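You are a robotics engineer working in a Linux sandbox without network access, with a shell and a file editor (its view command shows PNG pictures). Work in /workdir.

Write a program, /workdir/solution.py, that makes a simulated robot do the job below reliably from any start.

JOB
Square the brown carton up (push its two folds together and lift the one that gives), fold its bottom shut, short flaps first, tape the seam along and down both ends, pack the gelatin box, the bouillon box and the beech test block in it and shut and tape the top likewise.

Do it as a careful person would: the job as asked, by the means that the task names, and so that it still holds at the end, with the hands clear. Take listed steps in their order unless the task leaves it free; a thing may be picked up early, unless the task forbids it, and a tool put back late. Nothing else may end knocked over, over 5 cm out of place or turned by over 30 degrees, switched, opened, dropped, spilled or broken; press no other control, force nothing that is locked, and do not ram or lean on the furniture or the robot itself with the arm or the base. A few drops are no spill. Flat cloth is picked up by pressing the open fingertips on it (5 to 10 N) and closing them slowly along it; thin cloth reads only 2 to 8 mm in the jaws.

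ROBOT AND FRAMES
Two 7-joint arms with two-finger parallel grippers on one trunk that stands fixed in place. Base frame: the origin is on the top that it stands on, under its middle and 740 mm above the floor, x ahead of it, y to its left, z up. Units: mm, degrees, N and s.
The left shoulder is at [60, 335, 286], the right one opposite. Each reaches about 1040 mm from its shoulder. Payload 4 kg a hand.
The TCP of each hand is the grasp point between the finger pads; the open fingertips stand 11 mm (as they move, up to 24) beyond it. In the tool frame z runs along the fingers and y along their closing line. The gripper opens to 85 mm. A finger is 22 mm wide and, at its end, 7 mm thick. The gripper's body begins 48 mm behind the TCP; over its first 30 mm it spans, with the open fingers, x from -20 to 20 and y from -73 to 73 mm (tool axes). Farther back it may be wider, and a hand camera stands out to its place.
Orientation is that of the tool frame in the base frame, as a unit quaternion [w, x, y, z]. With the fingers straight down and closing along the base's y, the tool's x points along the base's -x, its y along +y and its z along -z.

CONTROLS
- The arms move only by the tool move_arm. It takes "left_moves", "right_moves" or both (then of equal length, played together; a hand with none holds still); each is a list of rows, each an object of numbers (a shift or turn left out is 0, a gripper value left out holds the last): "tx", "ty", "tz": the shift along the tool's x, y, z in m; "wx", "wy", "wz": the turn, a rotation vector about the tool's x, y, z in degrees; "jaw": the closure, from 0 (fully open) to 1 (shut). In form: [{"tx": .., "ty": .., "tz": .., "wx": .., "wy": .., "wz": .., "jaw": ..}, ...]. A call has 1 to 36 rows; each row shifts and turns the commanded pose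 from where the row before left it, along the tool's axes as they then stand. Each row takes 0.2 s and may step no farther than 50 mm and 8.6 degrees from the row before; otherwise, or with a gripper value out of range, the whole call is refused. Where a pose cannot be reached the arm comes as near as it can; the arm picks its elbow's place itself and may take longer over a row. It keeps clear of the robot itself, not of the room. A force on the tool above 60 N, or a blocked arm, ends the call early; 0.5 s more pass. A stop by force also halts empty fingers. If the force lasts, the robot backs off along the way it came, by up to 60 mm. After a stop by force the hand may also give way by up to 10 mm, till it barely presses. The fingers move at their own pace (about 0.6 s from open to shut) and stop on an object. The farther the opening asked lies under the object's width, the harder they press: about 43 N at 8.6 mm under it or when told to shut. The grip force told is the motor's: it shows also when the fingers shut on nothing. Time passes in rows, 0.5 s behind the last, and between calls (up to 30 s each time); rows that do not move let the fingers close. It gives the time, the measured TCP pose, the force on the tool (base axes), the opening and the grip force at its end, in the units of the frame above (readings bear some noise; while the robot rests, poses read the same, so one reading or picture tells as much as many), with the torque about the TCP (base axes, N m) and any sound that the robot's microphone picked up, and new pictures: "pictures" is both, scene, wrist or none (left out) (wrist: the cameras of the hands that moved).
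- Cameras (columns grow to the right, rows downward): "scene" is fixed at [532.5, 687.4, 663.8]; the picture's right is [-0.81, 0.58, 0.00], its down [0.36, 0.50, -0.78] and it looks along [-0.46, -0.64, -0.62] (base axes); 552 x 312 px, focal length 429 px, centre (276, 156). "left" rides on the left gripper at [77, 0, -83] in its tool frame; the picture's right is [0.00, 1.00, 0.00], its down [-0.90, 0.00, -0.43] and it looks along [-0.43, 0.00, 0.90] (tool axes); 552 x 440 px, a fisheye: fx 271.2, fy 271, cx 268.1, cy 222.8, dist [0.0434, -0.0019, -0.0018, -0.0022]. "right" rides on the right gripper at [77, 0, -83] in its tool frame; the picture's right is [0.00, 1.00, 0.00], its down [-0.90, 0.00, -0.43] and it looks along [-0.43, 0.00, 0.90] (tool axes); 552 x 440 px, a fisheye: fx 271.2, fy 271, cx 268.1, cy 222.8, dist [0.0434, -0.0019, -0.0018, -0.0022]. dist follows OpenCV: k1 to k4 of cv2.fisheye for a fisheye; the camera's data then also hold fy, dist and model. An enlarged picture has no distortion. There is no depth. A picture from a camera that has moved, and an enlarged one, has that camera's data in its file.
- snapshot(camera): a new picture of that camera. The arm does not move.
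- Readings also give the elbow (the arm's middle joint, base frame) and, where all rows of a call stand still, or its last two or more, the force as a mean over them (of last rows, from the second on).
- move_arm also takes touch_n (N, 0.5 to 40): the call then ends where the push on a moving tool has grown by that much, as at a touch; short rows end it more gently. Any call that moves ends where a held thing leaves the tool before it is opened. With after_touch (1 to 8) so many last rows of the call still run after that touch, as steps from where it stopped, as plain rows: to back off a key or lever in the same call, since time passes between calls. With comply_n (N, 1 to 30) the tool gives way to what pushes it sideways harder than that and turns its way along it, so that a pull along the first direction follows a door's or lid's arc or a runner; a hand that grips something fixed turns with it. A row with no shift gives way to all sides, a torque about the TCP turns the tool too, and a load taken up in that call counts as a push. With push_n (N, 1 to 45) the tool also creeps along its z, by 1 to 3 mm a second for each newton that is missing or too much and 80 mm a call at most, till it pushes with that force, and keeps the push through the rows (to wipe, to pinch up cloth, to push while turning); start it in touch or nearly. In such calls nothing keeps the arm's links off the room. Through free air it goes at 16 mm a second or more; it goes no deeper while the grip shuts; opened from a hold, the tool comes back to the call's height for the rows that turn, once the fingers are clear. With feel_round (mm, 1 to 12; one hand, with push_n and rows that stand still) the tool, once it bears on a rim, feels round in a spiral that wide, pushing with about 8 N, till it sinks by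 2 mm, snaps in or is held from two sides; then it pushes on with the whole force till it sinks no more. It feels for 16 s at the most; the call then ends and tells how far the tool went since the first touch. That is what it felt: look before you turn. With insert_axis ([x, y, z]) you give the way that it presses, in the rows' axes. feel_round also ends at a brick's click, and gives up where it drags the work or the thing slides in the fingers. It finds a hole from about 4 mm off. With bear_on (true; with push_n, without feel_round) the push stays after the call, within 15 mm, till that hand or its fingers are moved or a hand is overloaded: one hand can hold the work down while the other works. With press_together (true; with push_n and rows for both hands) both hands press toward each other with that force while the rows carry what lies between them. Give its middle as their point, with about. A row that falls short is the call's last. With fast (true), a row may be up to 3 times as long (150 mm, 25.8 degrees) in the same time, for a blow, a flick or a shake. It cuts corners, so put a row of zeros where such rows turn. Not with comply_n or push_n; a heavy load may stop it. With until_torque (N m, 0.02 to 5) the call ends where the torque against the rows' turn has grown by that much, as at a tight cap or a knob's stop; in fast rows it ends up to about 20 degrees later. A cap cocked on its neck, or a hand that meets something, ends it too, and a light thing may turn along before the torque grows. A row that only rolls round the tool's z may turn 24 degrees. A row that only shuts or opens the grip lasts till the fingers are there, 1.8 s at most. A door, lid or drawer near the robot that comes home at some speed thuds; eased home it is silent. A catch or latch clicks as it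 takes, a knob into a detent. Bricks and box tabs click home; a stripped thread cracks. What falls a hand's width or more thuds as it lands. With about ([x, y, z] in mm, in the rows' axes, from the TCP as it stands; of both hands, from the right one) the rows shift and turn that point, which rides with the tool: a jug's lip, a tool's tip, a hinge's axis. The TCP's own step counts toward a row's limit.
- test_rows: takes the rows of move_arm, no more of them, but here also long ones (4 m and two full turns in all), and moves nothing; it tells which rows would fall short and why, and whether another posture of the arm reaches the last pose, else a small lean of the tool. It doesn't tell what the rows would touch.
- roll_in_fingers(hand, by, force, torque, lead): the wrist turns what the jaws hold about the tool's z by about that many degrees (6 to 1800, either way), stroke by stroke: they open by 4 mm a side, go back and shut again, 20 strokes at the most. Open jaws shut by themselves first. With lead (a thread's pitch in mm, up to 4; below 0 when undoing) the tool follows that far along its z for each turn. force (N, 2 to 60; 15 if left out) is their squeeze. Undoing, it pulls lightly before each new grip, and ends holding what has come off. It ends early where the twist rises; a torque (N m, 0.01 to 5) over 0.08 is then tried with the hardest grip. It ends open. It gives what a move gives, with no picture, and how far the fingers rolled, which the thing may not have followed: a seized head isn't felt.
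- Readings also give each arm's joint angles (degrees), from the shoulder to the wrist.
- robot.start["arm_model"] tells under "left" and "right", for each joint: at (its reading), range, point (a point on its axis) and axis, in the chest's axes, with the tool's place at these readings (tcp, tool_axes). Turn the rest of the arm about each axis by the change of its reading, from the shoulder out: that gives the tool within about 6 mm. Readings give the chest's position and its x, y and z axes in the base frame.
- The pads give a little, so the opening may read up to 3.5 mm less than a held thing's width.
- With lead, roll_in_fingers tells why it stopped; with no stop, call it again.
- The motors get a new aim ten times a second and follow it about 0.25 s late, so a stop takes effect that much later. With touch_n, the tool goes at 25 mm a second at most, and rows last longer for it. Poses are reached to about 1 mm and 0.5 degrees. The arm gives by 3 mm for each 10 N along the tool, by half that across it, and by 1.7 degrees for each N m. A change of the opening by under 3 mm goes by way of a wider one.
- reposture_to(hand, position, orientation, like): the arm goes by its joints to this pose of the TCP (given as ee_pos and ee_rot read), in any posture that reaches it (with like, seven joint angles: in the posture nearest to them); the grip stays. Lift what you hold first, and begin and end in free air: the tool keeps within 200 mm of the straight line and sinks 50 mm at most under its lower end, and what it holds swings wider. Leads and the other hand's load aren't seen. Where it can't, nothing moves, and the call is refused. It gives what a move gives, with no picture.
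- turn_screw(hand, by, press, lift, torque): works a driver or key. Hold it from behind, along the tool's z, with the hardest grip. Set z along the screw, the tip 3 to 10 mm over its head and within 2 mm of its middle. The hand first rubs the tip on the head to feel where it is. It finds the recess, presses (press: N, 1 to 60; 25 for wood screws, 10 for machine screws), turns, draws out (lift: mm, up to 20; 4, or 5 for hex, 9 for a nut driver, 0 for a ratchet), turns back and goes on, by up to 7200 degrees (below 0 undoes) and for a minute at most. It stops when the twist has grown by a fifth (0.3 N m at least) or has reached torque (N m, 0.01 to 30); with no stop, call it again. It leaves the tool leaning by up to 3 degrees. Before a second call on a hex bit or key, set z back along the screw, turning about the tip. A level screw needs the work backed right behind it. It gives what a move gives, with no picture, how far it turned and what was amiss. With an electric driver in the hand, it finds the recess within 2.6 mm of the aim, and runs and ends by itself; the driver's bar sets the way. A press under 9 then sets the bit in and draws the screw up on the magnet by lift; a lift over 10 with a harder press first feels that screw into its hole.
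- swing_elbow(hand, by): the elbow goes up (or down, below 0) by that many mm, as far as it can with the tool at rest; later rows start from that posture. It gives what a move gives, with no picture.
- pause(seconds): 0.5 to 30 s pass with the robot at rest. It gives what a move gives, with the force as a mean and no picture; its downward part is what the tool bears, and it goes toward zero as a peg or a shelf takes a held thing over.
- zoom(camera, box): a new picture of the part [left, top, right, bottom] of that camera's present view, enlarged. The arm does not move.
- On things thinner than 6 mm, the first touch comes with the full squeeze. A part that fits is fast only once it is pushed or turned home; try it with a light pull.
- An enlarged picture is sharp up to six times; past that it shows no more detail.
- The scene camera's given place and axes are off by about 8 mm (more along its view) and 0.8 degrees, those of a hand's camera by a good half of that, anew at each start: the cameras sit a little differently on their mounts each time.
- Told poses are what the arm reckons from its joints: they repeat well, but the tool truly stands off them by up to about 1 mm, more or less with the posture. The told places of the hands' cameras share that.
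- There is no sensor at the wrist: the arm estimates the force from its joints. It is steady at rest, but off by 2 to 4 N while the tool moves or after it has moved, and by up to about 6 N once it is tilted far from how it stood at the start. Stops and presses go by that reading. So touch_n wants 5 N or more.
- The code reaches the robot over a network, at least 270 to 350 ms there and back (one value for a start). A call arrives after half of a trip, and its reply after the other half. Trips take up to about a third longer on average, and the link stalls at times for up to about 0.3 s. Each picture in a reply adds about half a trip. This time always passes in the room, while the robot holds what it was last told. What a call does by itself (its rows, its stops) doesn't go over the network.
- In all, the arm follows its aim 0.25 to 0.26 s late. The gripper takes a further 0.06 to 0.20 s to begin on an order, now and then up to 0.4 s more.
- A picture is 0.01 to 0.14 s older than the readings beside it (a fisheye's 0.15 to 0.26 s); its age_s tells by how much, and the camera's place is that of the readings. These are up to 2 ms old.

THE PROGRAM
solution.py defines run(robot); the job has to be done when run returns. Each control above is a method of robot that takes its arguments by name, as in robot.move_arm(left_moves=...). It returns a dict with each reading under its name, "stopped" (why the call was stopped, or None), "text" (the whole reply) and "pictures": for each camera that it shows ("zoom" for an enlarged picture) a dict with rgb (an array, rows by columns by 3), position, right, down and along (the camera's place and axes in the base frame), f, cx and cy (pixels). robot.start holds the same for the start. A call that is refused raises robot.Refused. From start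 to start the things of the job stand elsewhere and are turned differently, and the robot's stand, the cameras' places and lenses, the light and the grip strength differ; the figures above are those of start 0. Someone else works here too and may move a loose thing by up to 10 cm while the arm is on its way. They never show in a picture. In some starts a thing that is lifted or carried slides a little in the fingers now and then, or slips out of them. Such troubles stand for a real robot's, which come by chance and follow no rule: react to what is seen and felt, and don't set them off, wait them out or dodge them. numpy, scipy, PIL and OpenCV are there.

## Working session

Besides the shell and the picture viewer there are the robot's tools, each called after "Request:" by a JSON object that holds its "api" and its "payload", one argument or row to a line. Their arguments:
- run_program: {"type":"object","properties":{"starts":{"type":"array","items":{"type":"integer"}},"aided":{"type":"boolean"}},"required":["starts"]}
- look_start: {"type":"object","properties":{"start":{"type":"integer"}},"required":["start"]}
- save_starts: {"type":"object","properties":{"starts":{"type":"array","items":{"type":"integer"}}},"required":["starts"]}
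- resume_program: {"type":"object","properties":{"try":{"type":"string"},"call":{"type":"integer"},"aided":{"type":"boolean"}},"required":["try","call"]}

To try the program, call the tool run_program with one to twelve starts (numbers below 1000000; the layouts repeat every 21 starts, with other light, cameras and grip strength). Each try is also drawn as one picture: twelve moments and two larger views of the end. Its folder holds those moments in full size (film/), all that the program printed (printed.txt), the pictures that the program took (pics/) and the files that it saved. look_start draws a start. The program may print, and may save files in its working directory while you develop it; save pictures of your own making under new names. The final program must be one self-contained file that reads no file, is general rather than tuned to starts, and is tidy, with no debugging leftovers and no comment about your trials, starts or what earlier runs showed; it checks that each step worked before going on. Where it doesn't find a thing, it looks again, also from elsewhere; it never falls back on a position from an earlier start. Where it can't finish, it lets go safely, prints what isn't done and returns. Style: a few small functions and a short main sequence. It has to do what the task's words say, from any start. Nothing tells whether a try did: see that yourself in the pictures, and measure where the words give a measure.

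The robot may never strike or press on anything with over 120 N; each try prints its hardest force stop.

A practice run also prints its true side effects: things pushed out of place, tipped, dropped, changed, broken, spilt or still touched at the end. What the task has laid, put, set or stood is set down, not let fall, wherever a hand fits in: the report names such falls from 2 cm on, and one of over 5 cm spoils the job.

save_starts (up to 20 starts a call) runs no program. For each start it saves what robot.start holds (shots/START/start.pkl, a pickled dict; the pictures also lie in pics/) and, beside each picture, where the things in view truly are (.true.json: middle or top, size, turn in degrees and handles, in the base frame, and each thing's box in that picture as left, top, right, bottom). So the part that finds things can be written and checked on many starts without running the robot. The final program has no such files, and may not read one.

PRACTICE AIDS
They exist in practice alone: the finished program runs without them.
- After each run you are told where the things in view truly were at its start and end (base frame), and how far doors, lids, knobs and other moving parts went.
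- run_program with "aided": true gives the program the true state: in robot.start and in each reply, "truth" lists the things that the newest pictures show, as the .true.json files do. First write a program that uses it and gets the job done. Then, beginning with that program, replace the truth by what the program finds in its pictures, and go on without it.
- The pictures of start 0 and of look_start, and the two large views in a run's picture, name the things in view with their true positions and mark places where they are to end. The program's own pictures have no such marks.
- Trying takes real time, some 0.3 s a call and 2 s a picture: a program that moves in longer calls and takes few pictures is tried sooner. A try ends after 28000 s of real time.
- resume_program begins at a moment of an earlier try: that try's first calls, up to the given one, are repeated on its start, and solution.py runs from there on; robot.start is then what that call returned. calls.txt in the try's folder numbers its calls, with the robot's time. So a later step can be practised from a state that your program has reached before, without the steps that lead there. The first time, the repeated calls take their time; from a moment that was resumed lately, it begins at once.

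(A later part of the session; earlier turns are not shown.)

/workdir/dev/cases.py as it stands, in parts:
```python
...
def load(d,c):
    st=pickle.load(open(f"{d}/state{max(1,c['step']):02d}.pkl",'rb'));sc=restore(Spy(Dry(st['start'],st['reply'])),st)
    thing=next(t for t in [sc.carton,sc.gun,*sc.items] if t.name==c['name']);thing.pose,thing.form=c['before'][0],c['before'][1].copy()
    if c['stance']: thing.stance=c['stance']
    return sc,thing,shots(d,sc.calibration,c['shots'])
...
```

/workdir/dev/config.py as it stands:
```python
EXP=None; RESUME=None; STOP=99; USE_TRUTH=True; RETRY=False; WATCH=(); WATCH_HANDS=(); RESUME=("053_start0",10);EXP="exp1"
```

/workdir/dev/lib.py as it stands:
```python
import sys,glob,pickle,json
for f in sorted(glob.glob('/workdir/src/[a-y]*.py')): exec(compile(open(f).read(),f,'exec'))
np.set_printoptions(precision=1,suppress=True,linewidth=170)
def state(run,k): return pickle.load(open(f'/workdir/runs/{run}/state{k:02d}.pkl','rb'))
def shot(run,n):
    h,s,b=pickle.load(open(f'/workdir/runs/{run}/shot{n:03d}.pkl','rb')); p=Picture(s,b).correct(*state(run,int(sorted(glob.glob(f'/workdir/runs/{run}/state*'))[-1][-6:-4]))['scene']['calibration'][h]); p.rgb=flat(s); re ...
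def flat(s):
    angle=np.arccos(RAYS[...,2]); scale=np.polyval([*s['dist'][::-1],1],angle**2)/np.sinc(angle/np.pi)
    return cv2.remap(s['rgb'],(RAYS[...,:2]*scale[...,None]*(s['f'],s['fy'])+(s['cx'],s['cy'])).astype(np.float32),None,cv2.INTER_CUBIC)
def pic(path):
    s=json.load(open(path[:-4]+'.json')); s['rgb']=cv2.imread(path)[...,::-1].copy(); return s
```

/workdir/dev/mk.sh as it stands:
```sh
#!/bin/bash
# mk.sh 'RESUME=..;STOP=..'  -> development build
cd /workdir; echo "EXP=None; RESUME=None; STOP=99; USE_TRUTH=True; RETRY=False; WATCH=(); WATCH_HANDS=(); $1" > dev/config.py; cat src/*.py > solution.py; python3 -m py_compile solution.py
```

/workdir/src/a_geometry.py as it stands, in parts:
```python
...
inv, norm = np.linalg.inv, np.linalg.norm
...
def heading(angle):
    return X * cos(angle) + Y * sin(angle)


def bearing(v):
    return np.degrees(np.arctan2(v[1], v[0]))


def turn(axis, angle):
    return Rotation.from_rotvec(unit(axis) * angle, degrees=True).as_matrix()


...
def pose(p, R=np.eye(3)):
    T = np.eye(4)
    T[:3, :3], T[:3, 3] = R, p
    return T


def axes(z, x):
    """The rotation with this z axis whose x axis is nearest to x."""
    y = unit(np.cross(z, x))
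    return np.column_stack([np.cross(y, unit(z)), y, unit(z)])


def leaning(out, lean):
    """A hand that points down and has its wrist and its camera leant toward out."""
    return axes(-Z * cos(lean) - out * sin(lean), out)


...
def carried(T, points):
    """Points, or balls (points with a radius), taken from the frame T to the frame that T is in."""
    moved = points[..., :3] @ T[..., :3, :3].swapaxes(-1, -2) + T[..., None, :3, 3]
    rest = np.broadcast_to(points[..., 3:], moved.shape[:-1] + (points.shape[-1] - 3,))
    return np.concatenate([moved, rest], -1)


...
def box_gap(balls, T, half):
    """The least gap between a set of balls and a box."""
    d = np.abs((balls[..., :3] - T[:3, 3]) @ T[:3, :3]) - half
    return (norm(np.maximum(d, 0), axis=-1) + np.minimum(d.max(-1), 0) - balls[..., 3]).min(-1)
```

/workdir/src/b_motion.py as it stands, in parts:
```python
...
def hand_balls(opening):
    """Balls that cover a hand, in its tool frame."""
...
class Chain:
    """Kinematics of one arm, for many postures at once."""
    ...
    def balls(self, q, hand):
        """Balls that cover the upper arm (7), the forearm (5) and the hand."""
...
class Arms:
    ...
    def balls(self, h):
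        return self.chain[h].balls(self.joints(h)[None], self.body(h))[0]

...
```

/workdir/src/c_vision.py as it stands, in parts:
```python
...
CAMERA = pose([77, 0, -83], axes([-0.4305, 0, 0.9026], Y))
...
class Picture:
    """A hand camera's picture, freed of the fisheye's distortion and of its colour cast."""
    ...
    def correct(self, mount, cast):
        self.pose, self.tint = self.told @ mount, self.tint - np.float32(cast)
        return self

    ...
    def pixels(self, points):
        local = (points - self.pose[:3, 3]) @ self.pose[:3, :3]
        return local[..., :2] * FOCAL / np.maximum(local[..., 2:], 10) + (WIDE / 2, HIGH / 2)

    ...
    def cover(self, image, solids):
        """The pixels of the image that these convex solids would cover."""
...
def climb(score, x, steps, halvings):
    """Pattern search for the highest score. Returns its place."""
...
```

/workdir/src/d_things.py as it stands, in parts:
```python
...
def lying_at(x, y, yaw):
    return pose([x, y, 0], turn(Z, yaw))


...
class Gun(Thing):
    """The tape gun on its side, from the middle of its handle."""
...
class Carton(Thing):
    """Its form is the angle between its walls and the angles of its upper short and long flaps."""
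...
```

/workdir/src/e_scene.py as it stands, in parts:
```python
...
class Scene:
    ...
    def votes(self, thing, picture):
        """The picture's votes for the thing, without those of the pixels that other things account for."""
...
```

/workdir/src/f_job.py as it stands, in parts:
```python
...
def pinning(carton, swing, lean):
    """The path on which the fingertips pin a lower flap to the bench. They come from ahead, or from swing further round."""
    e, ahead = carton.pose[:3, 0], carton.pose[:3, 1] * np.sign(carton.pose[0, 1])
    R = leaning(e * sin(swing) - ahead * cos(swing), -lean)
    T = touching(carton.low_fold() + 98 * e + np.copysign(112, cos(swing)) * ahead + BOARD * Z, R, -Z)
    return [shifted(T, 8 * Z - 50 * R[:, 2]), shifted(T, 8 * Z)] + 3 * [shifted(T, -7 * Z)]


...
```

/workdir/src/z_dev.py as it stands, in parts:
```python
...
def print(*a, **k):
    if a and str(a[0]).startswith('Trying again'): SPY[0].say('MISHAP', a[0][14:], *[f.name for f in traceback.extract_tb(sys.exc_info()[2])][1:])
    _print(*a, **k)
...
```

View /tmp/s.png

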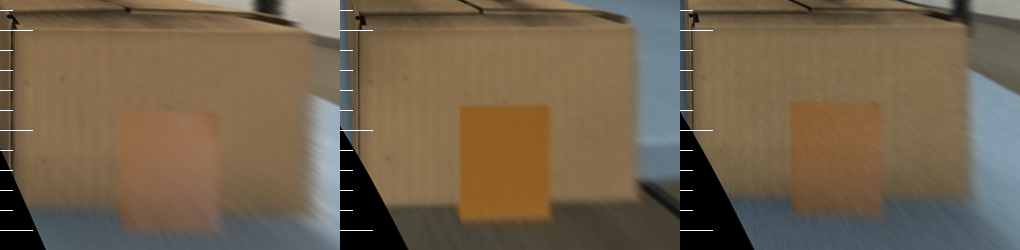

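```bash
cd /workdir; cat > /tmp/t.py <<'E'
exec(open('/workdir/dev/lib.py').read())
cal=state('050_start0',10)['scene']['calibration']['left']
s=pic('/workdir/runs/051_start0/pics/308_left.png'); T=pose(s['position'],axes(s['along'],s['right']))@inv(CAMERA)
p=Picture(s,carried(T,hand_balls(22))).correct(*cal); rgb=flat(s)
grip=pose([28,0,31],leaning(X,-45))
print('tints',[p.tint[r,c] .round(2).tolist() for r,c in((150,330),(205,330),(240,330),(300,388),(170,260))])
v=p.votes(['red'])
def disc(x,y,z,r,t=1): return np.array([[x,y,z+dz]+r*heading(a) for a in range(0,360,15) for dz in(0,-t)])[None]
G=T@inv(grip)
x=climb(lambda x:p.cover(v,carried(G,disc(x[0],x[1],53,x[2]))).sum(),[127,26,38],[2,2,2],4);print(x)
def f(x): return carried(G@pose([x[0],x[1],53],turn(Y,x[3])),disc(0,0,0,x[2]))
x=climb(lambda x:p.cover(v,f(x)).sum(),[*x,0],[2,2,2,2],4);print(x)
im=rgb.copy(); cv2.polylines(im,[cv2.convexHull(p.pixels(f(x))[0].astype(np.int32))],True,(0,255,0))
for S in carried(G,Gun().shape): cv2.polylines(im,[cv2.convexHull(p.pixels(S).astype(np.int32))],True,(0,255,255))
cv2.imwrite('/tmp/s.png',np.hstack([im[:,150:550],np.dstack([(v[:,150:550]*127+128).astype(np.uint8)]*3)])[...,::-1])
E
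python3 /tmp/t.py; grep 'see tape gun' runs/050_start0/log.txt | cut -c1-140
```

```text
tints [[1.2699999809265137, -0.1599999964237213], [0.49000000953674316, -0.75], [0.41999998688697815, -0.6000000238418579], [1.059999942779541, -0.14000000059604645], [0.8199999928474426, -1.1399999856948853]]
[124.8  26.   36.8]
[124.9  26.   37.    0.6]
see tape gun [4, 6, 8, 10, 13, 15, 17, 19] ok=True q=[0.8, -0.23] 1.3s at [180.3 533.6] -170.5 [] ERR [2.5 0.6] -0.5 true form []
see tape gun [56, 58, 60, 62, 65, 67, 69, 71] ok=True q=[0.78, -0.22] 0.6s at [180.3 533.1] -170.5 [] ERR [2.5 1.1] -0.5 true form []
see tape gun [249] ok=True q=[0.92, -0.1] 0.1s at [183.3 535.1] -170.0 [] ERR [-0.8 -0.4] -0.0 true form []
see tape gun [285, 287, 289, 291, 294, 296, 298, 300] ok=True q=[0.81, -0.24] 0.6s at [179.3 535.6] -170.8 [] ERR [3.4 0.4] -0.8 true form [
```

View /tmp/s.png

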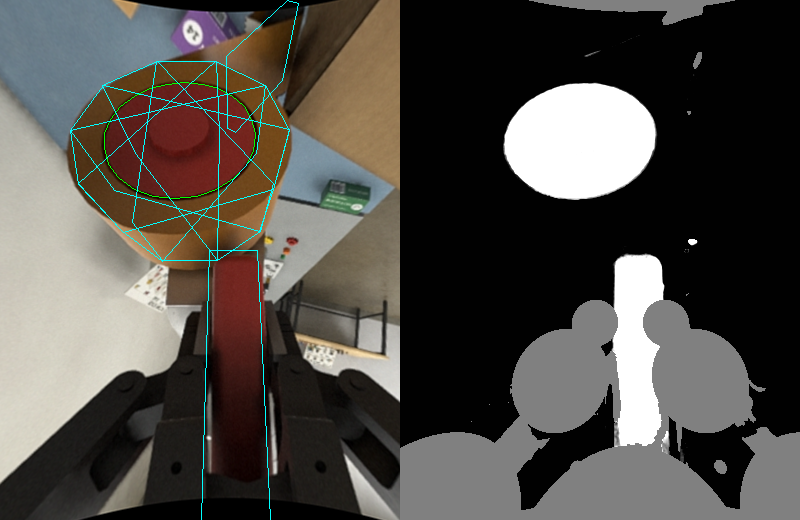

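```bash
cd /workdir; awk '/^STEP 16/,/^STEP 17/' runs/053_start12/log.txt | sed 's/hardest press.*//' | cut -c1-170 | sed -n 6,22p; cat > /tmp/t.py <<'E'
exec(open('/workdir/dev/lib.py').read())
st=state('053_start12',16); ch=Chain(st['start']['arm_model']['right'],np.array(st['start']['chest position']))
q=np.array([[-84,27,-145,128,-47,7,28.]]); B=ch.balls(q,hand_balls(42))[0]; print(B[:12].round())
for T,half in st['furniture']: print(T[:3,3],bearing(T[:3,0]).round(),half,box_gap(B,T,half).round())
E
python3 /tmp/t.py
```

```text
  #388 t=1140 l[311.8 -88.6  69.9] F[-1 -1  0] w=25.2/0 r[145.7 -92.8  70. ] F[ 3 -2  3] w=25.6/0
  #389 t=1144 l[279.1 -89.5 134.4] F[1 1 1] w=25.2/0 r[178.8 -92.  133.8] F[-1  0  0] w=25.2/0
  #390 t=1146 l[278.9 -89.6 233.3] F[1 1 0] w=25.2/0 r[178.3 -91.9 233.5] F[-3  1  2] w=25.2/0
  #391 t=1148 l[279.9 -89.5 233.1] F[1 2 0] w=42.4/0 r[178.3 -91.9 233.4] F[-3  1  2] w=42.4/0
  #392 t=1154 hop r[220  65 439] q=[ -70   26 -140  134  -41   -6   51] off=3 
  #393 t=1157 hop r[252  48 490] q=[ -84   27 -145  128  -47    7   28] off=59 stopped (right hand): the arm was blocked (forearm on something outside); the commanded pos
MISHAP a move ended early (stopped (right hand): the arm was blocked (forearm on something outside); the commanded pose is now the measured one). fold_flaps bend_flaps ap
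  #394 t=1160 l[294.  -89.5 302.6] F[0 1 1] w=42.4/0 
  #395 t=1162 r[250.2  48.7 490.1] F[-2  2  0] w=42.4/0 the right forearm leant on something, up to 64 N 
  #396 t=1168 hop l[350 420 380] q=[ -84   34 -111   93 -148  -98  109] off=2 
  #397 t=1171 hop r[ 437 -139  360] q=[ -96    6 -106  110  -30   49   12] off=7 
  #398 t=1174 hop r[ 350 -420  380] q=[-119  -18  -76   93  -17   91   -1] off=2 
  #399 t=1175 l[350.  420.2 379.4] F[1 0 0] w=85.2/0 r[ 349.4 -419.6  379.6] F[ 0 -1  0] w=84.8/0 
  #400 t=1179 hop l[650 352 553] q=[ -71   33 -107   90 -110  -47  111] off=1 
  #401 t=1183 hop l[597  88 756] q=[ -59   30 -102   88  -77    8  116] off=3 
  #402 t=1186 hop l[327 -42 625] q=[-46  30 -99  85 -36  59 115] off=1 
  #403 t=1190 hop l[227 174 449] q=[-35  27 -94  81  -1 113 118] off=0 
[[  55. -330.  286.   62.]
 [  56. -362.  349.   55.]
 [  57. -393.  411.   50.]
 [  59. -424.  474.   48.]
 [  60. -456.  537.   48.]
 [  62. -487.  600.   55.]
 [  63. -518.  662.   62.]
 [  84. -461.  647.   55.]
 [ 106. -404.  631.   45.]
 [ 127. -347.  615.   42.]
 [ 149. -290.  600.   42.]
 [ 171. -234.  584.   52.]]
[-968.1 -728.1 1000. ] 135.0 [2000.   820.4 1000. ] -5.0
[-1051.1  1023.1  1000. ] 135.0 [ 703. 2000. 1000.] 869.0
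[1543.2 -157.    22.5] 135.0 [ 628.  1000.    22.5] 362.0
[  715.6 -1059.     94.6] 135.0 [575.5 125.  152.5] 336.0
[-308.1  -40.4   94.6] 127.0 [228.  125.  152.5] 166.0
```

```bash
cd /workdir; awk '/^STEP 16/,/^STEP 17/' runs/053_start12/log.txt | grep ' hop r' | sed 's/hardest press.*//' | cut -c1-90; export OMP_NUM_THREADS=1; python3 dev/dry2.py 053_start12 16 17 >/dev/null 2>&1; grep 'hop r' /tmp/log.txt | cut -c1-90; grep -h ' hop ' runs/05[03]*/log.txt | sed -E 's/.*off=([0-9]+).*/\1/' | sort -n | uniq -c | tr '\n' ';' | tr -s ' '
```

```text
  #384 t=1121 hop r[ 73 -94 246] q=[   6   23 -108  123   29   70   54] off=0 
  #392 t=1154 hop r[220  65 439] q=[ -70   26 -140  134  -41   -6   51] off=3 
  #393 t=1157 hop r[252  48 490] q=[ -84   27 -145  128  -47    7   28] off=59 stopped (ri
  #397 t=1171 hop r[ 437 -139  360] q=[ -96    6 -106  110  -30   49   12] off=7 
  #398 t=1174 hop r[ 350 -420  380] q=[-119  -18  -76   93  -17   91   -1] off=2 
  #412 t=1224 hop r[ 226 -174  450] q=[-35  25 -91  81  -2 113 121] off=1 
  #414 t=1231 hop r[ 206 -160  399] q=[ -7  18 -77  88  10 111  22] off=3 
  #416 t=1236 hop r[ 254 -355  367] q=[-86   9 -48 104 -20 103  75] off=3 
  #418 t=1246 hop r[ 339 -149  380] q=[ -2  25 -47  74   5 108 -92] off=2 
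  #421 t=1260 hop r[120 -95 226] q=[   5   20 -102  126   34   66   56] off=1 
  #429 t=1288 hop r[183 175 699] q=[ -21   33 -114   89  -16   25   44] off=1 
  #430 t=1293 hop r[513  24 687] q=[ -44   34 -117   97  -77  -28   31] off=3 
  #431 t=1297 hop r[ 381 -258  361] q=[ -61   40 -124  106 -137  -86   20] off=0 
  #432 t=1299 hop r[ 231 -239  231] q=[ -51   40 -121  130 -145  -76    5] off=0 
  #441 t=1327 hop r[ 299 -239  443] q=[ -49   47 -131   88 -152 -108   40] off=0 
 143 0; 254 1; 185 2; 128 3; 107 4; 47 5; 24 6; 14 7; 1 8; 1 9; 2 10; 1 18; 1 25; 1 29; 1 31; 1 34; 1 59; 1 96;
```

```bash
cd /workdir; grep -E ' hop .*off=(1[2-9]|[2-9][0-9]|1[0-9][0-9])' runs/04[0-9]*/log.txt runs/05[03]*/log.txt | sed 's/runs.//; s/.log.txt: *//; s/  */ /g' | cut -c1-120; grep -h ' hop ' runs/04[0-9]*/log.txt runs/05[03]*/log.txt | wc -l;  grep -h 'REFUSED' runs/04[0-9]*/log.txt runs/05[03]*/log.txt | wc -l; sed -n 80,100p dev/dry2.py; cat dev/park.py
```

```text
046_start0#322 t=911 hop l[-60 202 520] q=[ 57 -54 -33 92 -4 95 -48] off=15 
047_start0#130 t=389 hop r[ 359 -276 437] q=[ 49 1 38 82 1 101 -37] off=12 
047_start0#302 t=842 hop r[ 601 -322 434] q=[ 27 0 15 106 42 30 -96] off=17 
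053_start0#285 t=863 hop l[ 311 -204 678] q=[-20 21 -84 92 -82 29 -60] off=29 
053_start0#363 t=1097 hop r[ 509 -295 640] q=[ -91 57 -116 116 -92 15 108] off=18 
053_start0#364 t=1100 hop r[ 291 -255 669] q=[ -96 63 -114 124 -73 54 113] off=25 
053_start0#373 t=1137 hop r[ 47 -26 676] q=[-105 37 -155 120 101 -58 3] off=96 
053_start12#310 t=902 hop l[ 307 -208 687] q=[-19 18 -80 91 -84 30 -62] off=31 
053_start12#393 t=1157 hop r[252 48 490] q=[ -84 27 -145 128 -47 7 28] off=59 stopped (right hand): the arm was blocked 
053_start3#268 t=856 hop l[ 302 -220 690] q=[-17 15 -80 91 -87 26 -64] off=34 
1537
13
            for T in survey_views(h): arms.reach(h,[T])
        print(k,spy.n,arms.reply['clock'],time.time()-t0)
  else:
    for d in sorted(glob.glob('/workdir/runs/'+sys.argv[1])):
        k=int(sys.argv[2]);st=pickle.load(open(d+f'/state{k:02d}.pkl','rb'));print(d,end=' ')
        run(Dry(st['start'],st['reply']),(d.split('/')[-1],k),int(sys.argv[3]) if len(sys.argv)>3 else 99)
        print(*[l[:170] for l in open('/tmp/log.txt') if '!!!!' in l][:4],end='')
import sys;sys.path.insert(0,'/workdir/dev')
import dry2
from dry2 import *
top=[0];_hop=Arms.hop
def hop(s,h,T,q):
    if h in s.held: top[0]=max(top[0],T[2,3])
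    return _hop(s,h,T,q)
Arms.hop=hop
_put=dry2.put_down
def put(scene,h,goal,*a):
    t,g=scene.arms.held[h];p=t.pose[:2,3].round().astype(int);_put(scene,h,goal,*a)
    print(f"| {t.name[:3]} {h[0]}{np.degrees(np.arccos(-g[2,2])):.0f} {p}>{goal[:2,3].round().astype(int)} z{top[0]:.0f}",end=" ");top[0]=0
dry2.put_down=put
_sq=dry2.square_up
def sq(scene): print("| pin",way_to_pin(scene.arms,scene.carton),end=" ");_sq(scene)
dry2.square_up=sq
for d in sorted(sum((glob.glob('/workdir/runs/'+g) for g in sys.argv[2:]),[])):
    st=pickle.load(open(d+'/state01.pkl','rb'));print(d[-7:],end=' ')
    run(Dry(st['start'],st['reply']),(d.split('/')[-1],1),int(sys.argv[1]))
    print('    NEAR',*[f'{k[0]}{k[1]}-{k[2]}:{v}' for k,v in dry2.NEAR.items()]);dry2.NEAR.clear()
```

```bash
cd /workdir; grep -h -B1 -A1 -E ' hop .*off=(1[5-9]|[2-9][0-9]|1[0-9][0-9])' runs/053*/log.txt runs/046*/log.txt | sed 's/  */ /g' | cut -c1-80 | head -24; grep -h 'REFUSED' runs/04[0-9]*/log.txt runs/05[03]*/log.txt | sed 's/  */ /g' | cut -c1-130 | sort | uniq | head -13; export OMP_NUM_THREADS=1; python3 dev/dry2.py 053_start12 16 17 2>&1 | tail -3 | cut -c1-200
```

```text
 #284 t=857 hop r[ 230 -141 245] q=[ -48 44 -123 131 -142 -60 -4] off=0 
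 #285 t=863 hop l[ 311 -204 678] q=[-20 21 -84 92 -82 29 -60] off=29 
 #286 t=868 hop l[ 344 -100 369] q=[ -9 49 -111 104 -111 -62 -35] off=3 
--
 REFUSED right [ 291. -255. 669.] [ -83. 79. -129. 124. -56. 30. 98.] it found n
 #363 t=1097 hop r[ 509 -295 640] q=[ -91 57 -116 116 -92 15 108] off=18 
 #364 t=1100 hop r[ 291 -255 669] q=[ -96 63 -114 124 -73 54 113] off=25 
 #365 t=1104 hop r[ 61 -54 411] q=[ -35 54 -118 123 -11 51 72] off=1 
--
 #372 t=1128 l[280.6 -88.3 233.4] F[ 0 -1 0] w=41.5/0 r[180.4 -87.6 232.7] F[-1 
 #373 t=1137 hop r[ 47 -26 676] q=[-105 37 -155 120 101 -58 3] off=96 
 #374 t=1146 hop r[363 -23 754] q=[ -68 39 -143 111 -54 -19 60] off=3 
--
 #309 t=897 hop r[ 230 -143 245] q=[ -40 52 -126 131 -136 -67 -12] off=2 
 #310 t=902 hop l[ 307 -208 687] q=[-19 18 -80 91 -84 30 -62] off=31 
 #311 t=908 hop l[ 346 -106 382] q=[ -7 46 -110 102 -111 -63 -39] off=3 
--
 #392 t=1154 hop r[220 65 439] q=[ -70 26 -140 134 -41 -6 51] off=3 
 #393 t=1157 hop r[252 48 490] q=[ -84 27 -145 128 -47 7 28] off=59 stopped (rig
MISHAP a move ended early (stopped (right hand): the arm was blocked (forearm on
--
 #267 t=850 hop r[ 230 -141 245] q=[-49 -21 -52 131 -40 68 -74] off=2 
 #268 t=856 hop l[ 302 -220 690] q=[-17 15 -80 91 -87 26 -64] off=34 
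 #269 t=862 hop l[342 -77 386] q=[ -6 39 -109 102 -112 -72 -46] off=3 
 REFUSED left [ 301. -110. 545.] [ -11. 68. -123. 86. -150. -54. -46.] it found no way there; nothing moved
 REFUSED left [-228. -39. 745.] [ 13. -1. -142. 58. 53. 78. -5.] it found no way there; nothing moved
 REFUSED left [-237. -49. 701.] [ 10. -4. -140. 59. 46. 79. -6.] it found no way there; nothing moved
 REFUSED left [204. 607. 212.] [ -59. 6. 7. 119. -4. 53. -128.] it found no way there; nothing moved
 REFUSED left [577. 248. 271.] [ -26. 59. -83. 59. -138. -101. 3.] it found no way there; nothing moved
 REFUSED left [720. 115. 340.] [-18. 64. -39. 110. 37. -81. 81.] it found no way there; nothing moved
 REFUSED left [788. 216. 414.] [-19. 59. -51. 105. 6. -84. 73.] it found no way there; nothing moved
 REFUSED left [792. 295. 426.] [-19. 55. -64. 100. -26. -87. 65.] it found no way there; nothing moved
 REFUSED right [ 291. -255. 669.] [ -83. 79. -129. 124. -56. 30. 98.] it found no way there; nothing moved
/workdir/runs/053_start12 EXP FAILED
```

```bash
cd /workdir; cat > /tmp/t.py <<'E'
import re,glob,numpy as np
D=[]
for f in glob.glob('/workdir/runs/04[2-9]*/log.txt')+glob.glob('/workdir/runs/05[03]*/log.txt'):
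    prev=None
    for l in open(f):
        m=re.match(r'\s*#(\d+) t=(\d+) hop (.)\[(.*?)\] q=\[(.*?)\] off=(\d+)',l)
        if not m: prev=None if '#' in l else prev; continue
        cur=(int(m[1]),int(m[2]),m[3],np.array(m[4].split(),float),np.array(m[5].split(),float),int(m[6]))
        if prev and prev[2]==cur[2] and cur[0]==prev[0]+1:
            D.append((np.abs(cur[4]-prev[4]).max(),np.linalg.norm(cur[3]-prev[3]),cur[1]-prev[1],cur[5],prev[4][5]*cur[4][5]<0,abs(cur[4][5]),abs(cur[4][1])))
        prev=cur
D=np.array(D,float); A=np.c_[D[:,0],D[:,1],np.ones(len(D))]; c=np.linalg.lstsq(A,D[:,2],rcond=None)[0]; r=D[:,2]-A@c
print(len(D),c,r.std()); np.set_printoptions(precision=0,suppress=True); print(np.c_[D,r][r>2.2]); print('flips',D[:,4].sum(),'j6<15',(D[:,5]<15).sum(), D[D[:,5]<15][:,3], np.percentile(D[:,0],[25,50,75,90,99]))
E
python3 /tmp/t.py; dev/mk.sh ''; export OMP_NUM_THREADS=1; python3 dev/dry2.py 053_start12 16 17; grep 'hop r' /tmp/log.txt | cut -c1-90;  python3 dev/dry2.py 053_start0 16 17; grep 'hop r' /tmp/log.txt | cut -c1-90; python3 dev/dry2.py 053_start0 12 13; grep 'hop' /tmp/log.txt | cut -c1-90; python3 -c "
import pickle;m=pickle.load(open('/workdir/runs/053_start0/state01.pkl','rb'))['start']['arm_model'];print(m['left']['range'],m['right']['range'])"
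```

```text
497 [4.83708778e-02 8.68201325e-05 1.08356753e+00] 0.527714672024183
[[ 61. 329.   8.   1.   0.  74.  10.   4.]
 [ 76. 321.   7.   3.   0.  77.  30.   2.]]
flips 94.0 j6<15 35 [ 6.  5.  1.  4.  1.  5.  1.  1.  2.  1.  2.  5.  1.  0.  3.  2.  6.  2.
  1.  1.  2.  3.  4.  4.  1.  2.  5. 59.  3.  2.  1.  3.  5.  1.  3.] [ 23.  42.  64.  84. 125.]
/workdir/runs/053_start12 reached 17 call 400 clock 1170 real 2
  #396 t=1160 l[228.5 -67.7 129.7] F[ 0  2 -1] w=42.0/0 r[ 229.5 -113.3  129.7] F[-1  0  0] w=42.0/0  !!!! gap -5
  #384 t=1118 hop r[ 72 -94 246] q=[   7   23 -108  123   28   70   53] off=0 
  #392 t=1145 hop r[ 235 -230  229] q=[ -64   12 -109  126   17   65   68] off=0 
  #393 t=1148 hop r[425   2 412] q=[ -72   14 -111  120  -37   11   49] off=0 
  #394 t=1151 hop r[ 579 -289  479] q=[ -80   17 -113  114  -90  -44   29] off=0 
  #395 t=1154 hop r[ 232 -240  229] q=[ -56   35 -119  130 -148  -72   12] off=0 
  #400 t=1170 hop r[ 299 -239  443] q=[ -50   47 -131   88 -153 -108   41] off=0 
/workdir/runs/053_start0 reached 17 call 379 clock 1145 real 2
  #375 t=1134 l[230.8 -65.2 129.7] F[2 1 0] w=42.0/0 r[ 230.2 -110.8  129.7] F[0 2 0] w=42.0/0  !!!! gap -5
  #362 t=1088 hop r[576 -87 682] q=[ -55   32 -119   94  -89  -36   89] off=0 
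  #363 t=1092 hop r[ 31 138 694] q=[ -29   28 -127   95  -30   28   70] off=0 
  #364 t=1094 hop r[ 96 -77 343] q=[ -29   36 -105  113   -5   71   73] off=0 
  #365 t=1097 hop r[ 74 -86 246] q=[  13   27 -106  121   32   73   46] off=0 
  #372 t=1120 hop r[ 504 -500  345] q=[-81  -2 -69 121  51  21  68] off=0 
  #373 t=1124 hop r[ 582 -210  414] q=[-68  17 -94 126 -49 -25  38] off=0 
  #374 t=1128 hop r[ 229 -238  229] q=[ -55   36 -120  130 -148  -72    8] off=0 
  #379 t=1145 hop r[ 299 -239  443] q=[ -51   46 -130   88 -153 -108   42] off=0 
/workdir/runs/053_start0 reached 13 call 291 clock 875 real 1
  #281 t=844 hop r[439  29 463] q=[ 22  -1  -1 107 -61  41 -46] off=0 
  #282 t=847 hop r[457  36 285] q=[ -13   22  -62  119 -102   -9  -24] off=0 
  #283 t=850 hop r[ 230 -141  245] q=[ -48   44 -123  131 -142  -60   -3] off=0 
  #284 t=855 hop l[ 391 -172  574] q=[ -22   36 -100  106  -40  -14  -64] off=0 
  #285 t=858 hop l[285 -60 380] q=[   3   46 -118  103 -111  -87  -24] off=0 
  #286 t=860 hop l[231 -37 245] q=[   3   57 -110  114 -117  -76  -35] off=0 
  #290 t=872 hop l[299  63 443] q=[ -17   42 -117   80 -146 -101   26] off=0 
  #291 t=875 hop r[ 299 -239  443] q=[ -53   44 -128   88 -155 -106   45] off=0 
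[[-175.0, 175.0], [-126.0, 126.0], [-175.0, 175.0], [2.0, 145.0], [-175.0, 175.0], [-117.0, 117.0], [-175.0, 175.0]] [[-175.0, 175.0], [-126.0, 126.0], [-175.0, 175.0], [2.0, 145.0], [-175.0, 175.0], [-117.0, 117.0], [-175.0, 175.0]]
```

```bash
cd /workdir; python3 - <<'E'
import re,glob
for f in sorted(glob.glob('runs/05[03]*/log.txt')+glob.glob('runs/042*/log.txt')):
    L=[l for l in open(f)]; W=[re.findall(r'([lr])\[[^]]*\] F\[[^]]*\] w=([\d.-]+)/(\d+)',l) for l in L]
    shut=sorted({(h,int(F)) for w in W for h,o,F in w if float(o)<2})
    out=[]
    for i in range(3,len(W)-2):
        if all(len(W[j])==1 for j in range(i-3,i+2)) and 38<float(W[i][0][1])<62 and float(W[i-3][0][1])>float(W[i][0][1])+2 and len(W[i-4])==1 and float(W[i-4][0][1])>float(W[i][0][1])+20: out.append(W[i][0][0]+' '+' '.join(f'{W[j][0][1]}/{W[j][0][2]}' for j in range(i-1,i+2)))
    print(f[5:-8],shut[:1],shut[-1:],' | '.join(out[:4]))
E
grep -B7 -A1 'MISHAP the bouillon' runs/053_start2/log.txt | cut -c1-150 | head -12
```

```text
042_start1 [] [] 
042_start10 [] [] 
042_start11 [] [] 
042_start13 [] [] 
042_start15 [] [] 
042_start17 [] [] 
042_start18 [] [] 
042_start4 [] [] 
042_start5 [] [] 
042_start6 [] [] 
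042_start7 [] [] 
042_start8 [] [] 
050_start0 [('l', 32)] [('r', 34)] l 52.4/4 51.3/11 51.3/10 | r 45.9/0 43.2/0 40.1/0 | r 46.2/0 44.5/5 43.2/15 | r 44.5/5 43.2/15 43.2/15
050_start12 [] [] l 52.8/4 51.6/9 51.6/8 | r 46.4/0 44.8/4 43.6/11 | r 44.8/4 43.6/11 43.6/11 | l 60.0/8 60.0/18 60.0/18
050_start2 [('l', 10)] [('r', 17)] l 52.7/3 51.7/8 51.7/7 | r 46.2/0 44.9/3 43.9/10 | r 44.9/3 43.9/10 43.9/9 | l 59.8/5 59.8/12 59.8/11
050_start3 [] [] r 52.4/4 51.2/10 51.2/9 | r 46.8/0 44.8/4 43.6/11 | r 44.8/4 43.6/11 43.6/11 | l 60.8/9 60.8/20 60.4/19
053_start0 [('l', 32)] [('r', 35)] l 52.4/4 51.3/11 51.3/10 | l 46.2/0 44.5/5 43.2/14 | l 44.5/5 43.2/14 43.2/14 | l 60.5/9 60.5/24 60.5/24
053_start12 [('l', 23)] [('r', 27)] l 52.8/3 51.2/10 51.2/11 | r 46.4/1 44.8/4 43.6/12 | r 44.8/4 43.6/12 43.6/11 | r 60.0/8 60.0/18 60.0/19
053_start2 [] [] l 52.7/3 51.7/8 51.7/9 | r 46.2/0 44.9/4 44.5/8 | r 44.9/4 44.5/8 40.5/0 | r 46.2/0 45.2/3 43.9/8
053_start3 [('l', 11)] [('r', 18)] l 52.8/4 51.6/9 51.2/9 | l 47.2/0 44.8/3 43.6/11 | l 44.8/3 43.6/11 43.6/11 | l 60.0/7 60.0/18 60.0/18
  #44 t=148 r[ 61.2 139.6 141.8] F[ 3  1 -1] w=78.5/0
  #45 t=154 r[ 61.9 138.6  31.5] F[ 1 -1 -1] w=77.9/0
  #46 t=156 r[ 62.3 138.4  32.6] F[ 1  1 -1] w=50.0/0
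  #47 t=157 r[ 62.2 138.4  32.5] F[ 1  1 -1] w=46.2/0
  #48 t=159 r[ 62.3 138.5  32.7] F[1 1 0] w=44.9/4
  #49 t=161 r[ 62.3 138.5  32.8] F[2 0 2] w=44.5/8
  #50 t=163 r[ 62.3 139.7 138.1] F[ 1  0 -1] w=40.5/0 stopped in row 6 (right hand): the held thing left the tool; the commanded pose is now the
MISHAP the bouillon box left the fingers. set_aside shift_item pick_up shift move check_hold
  #51 t=165 l[349.7 420.6 450.7] F[ 2  1 -3] w=85.3/0
```

```bash
cd /workdir; grep -m1 '#50 ' runs/053_start2/log.txt | cut -c130-260; cat dev/ed.py; cat > /tmp/t.py <<'E'
exec(open('/workdir/dev/lib.py').read())
c=Carton(); c.pose=lying_at(238,0,-90)
for way in ((152,58),(152,65)):
  P=pinning(c,*way); print(carried(P[2],np.vstack([hand_balls(0),[0,0,-310,52]])).round().astype(int).tolist())
E
python3 /tmp/t.py; grep -E 'MISHAP|^see (bou|gel|bee)|STEP' runs/053_start2/log.txt | cut -c1-110
```

```text
pose is now the
import glob
def sub(old,new,count=1):
    hits=[f for f in glob.glob('/workdir/src/*.py') if old in open(f).read()]
    assert len(hits)==1,(hits,old[:70])
    s=open(hits[0]).read();assert count==0 or s.count(old)==count,(s.count(old),old[:70]);open(hits[0],'w').write(s.replace(old,new))
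def span(a,b,new):
    hits=[f for f in glob.glob('/workdir/src/[a-y]*.py') if a in open(f).read()]
    assert len(hits)==1,(hits,a[:70])
    s=open(hits[0]).read();assert s.count(a)==1,a;i=s.index(a);j=s.index(b,i) if b else len(s);open(hits[0],'w').write(s[:i]+new+s[j:])
[[120, 84, 13, 11], [93, 88, 28, 17], [47, 81, 52, 20], [14, 117, 148, 24], [125, 94, 13, 11], [106, 113, 28, 17], [87, 155, 52, 20], [38, 163, 148, 24], [59, 122, 57, 25], [24, 141, 82, 42], [20, 143, 38, 22], [76, 114, 140, 20], [-14, 161, 109, 40], [-48, 179, 133, 40], [-81, 197, 157, 48], [-119, 217, 183, 52]]
[[118, 84, 12, 11], [90, 90, 25, 17], [42, 84, 43, 20], [-1, 125, 133, 24], [124, 95, 12, 11], [103, 115, 25, 17], [81, 158, 43, 20], [23, 171, 133, 24], [54, 125, 47, 25], [15, 146, 68, 42], [16, 145, 23, 22], [61, 122, 132, 20], [-25, 167, 89, 40], [-61, 186, 108, 40], [-97, 205, 127, 48], [-137, 227, 148, 52]]
STEP 0 find the things: call 0 clock 0 real 0
see gelatin box [4, 6, 8, 10, 13, 15, 17, 19] ok=True q=[0.81, 0.01] 1.0s at [316.5 240. ] -107.8 [] ERR [ 0.2
see bouillon box [4, 6, 8, 10, 13, 15, 17, 19] ok=True q=[0.8, 0.0] 1.0s at [ 61. 140.] -83.8 [] ERR [-1.1 -0.
see beech test block [4, 6, 8, 10, 13, 15, 17, 19] ok=True q=[0.58, 0.0] 1.0s at [118.5 231. ] -53.8 [] ERR [-
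STEP 1 move the gelatin box out of the way: call 19 clock 68 real 104
see gelatin box [22] ok=True q=[0.92, 0.0] 0.1s at [316.5 240.5] -108.0 [] ERR [-0.3 -0.6] -0.0 true form []
see gelatin box [38] ok=True q=[0.93, 0.0] 0.1s at [432.  271.5] 135.2 [] ERR [-0.4  0.4] 0.3 true form []
STEP 2 move the bouillon box out of the way: call 38 clock 124 real 171
see bouillon box [43] ok=True q=[0.9, 0.0] 0.1s at [ 62.5 139. ] -86.5 [] ERR [0.  0.5] -1.5 true form []
MISHAP the bouillon box left the fingers. set_aside shift_item pick_up shift move check_hold
see gelatin box [58, 60, 62, 64, 67, 69, 71, 73] ok=True q=[0.82, 0.01] 0.5s at [431.5 272. ] 135.2 [] ERR [0.
see bouillon box [58, 60, 62, 64, 67, 69, 71, 73] ok=True q=[0.8, 0.0] 0.5s at [ 60.5 139. ] -86.0 [] ERR [-1.
see beech test block [58, 60, 62, 64, 67, 69, 71, 73] ok=True q=[0.6, 0.0] 0.5s at [119. 231.] -52.3 [] ERR [-
see bouillon box [77] ok=True q=[0.88, 0.0] 0.1s at [ 62.  137.5] -88.2 [] ERR [ 0.5 -0. ] -1.3 true form []
see bouillon box [92] ok=True q=[0.9, 0.0] 0.1s at [-33.5 223.5] 45.0 [] ERR [-0.7  0. ] -0.0 true form []
```

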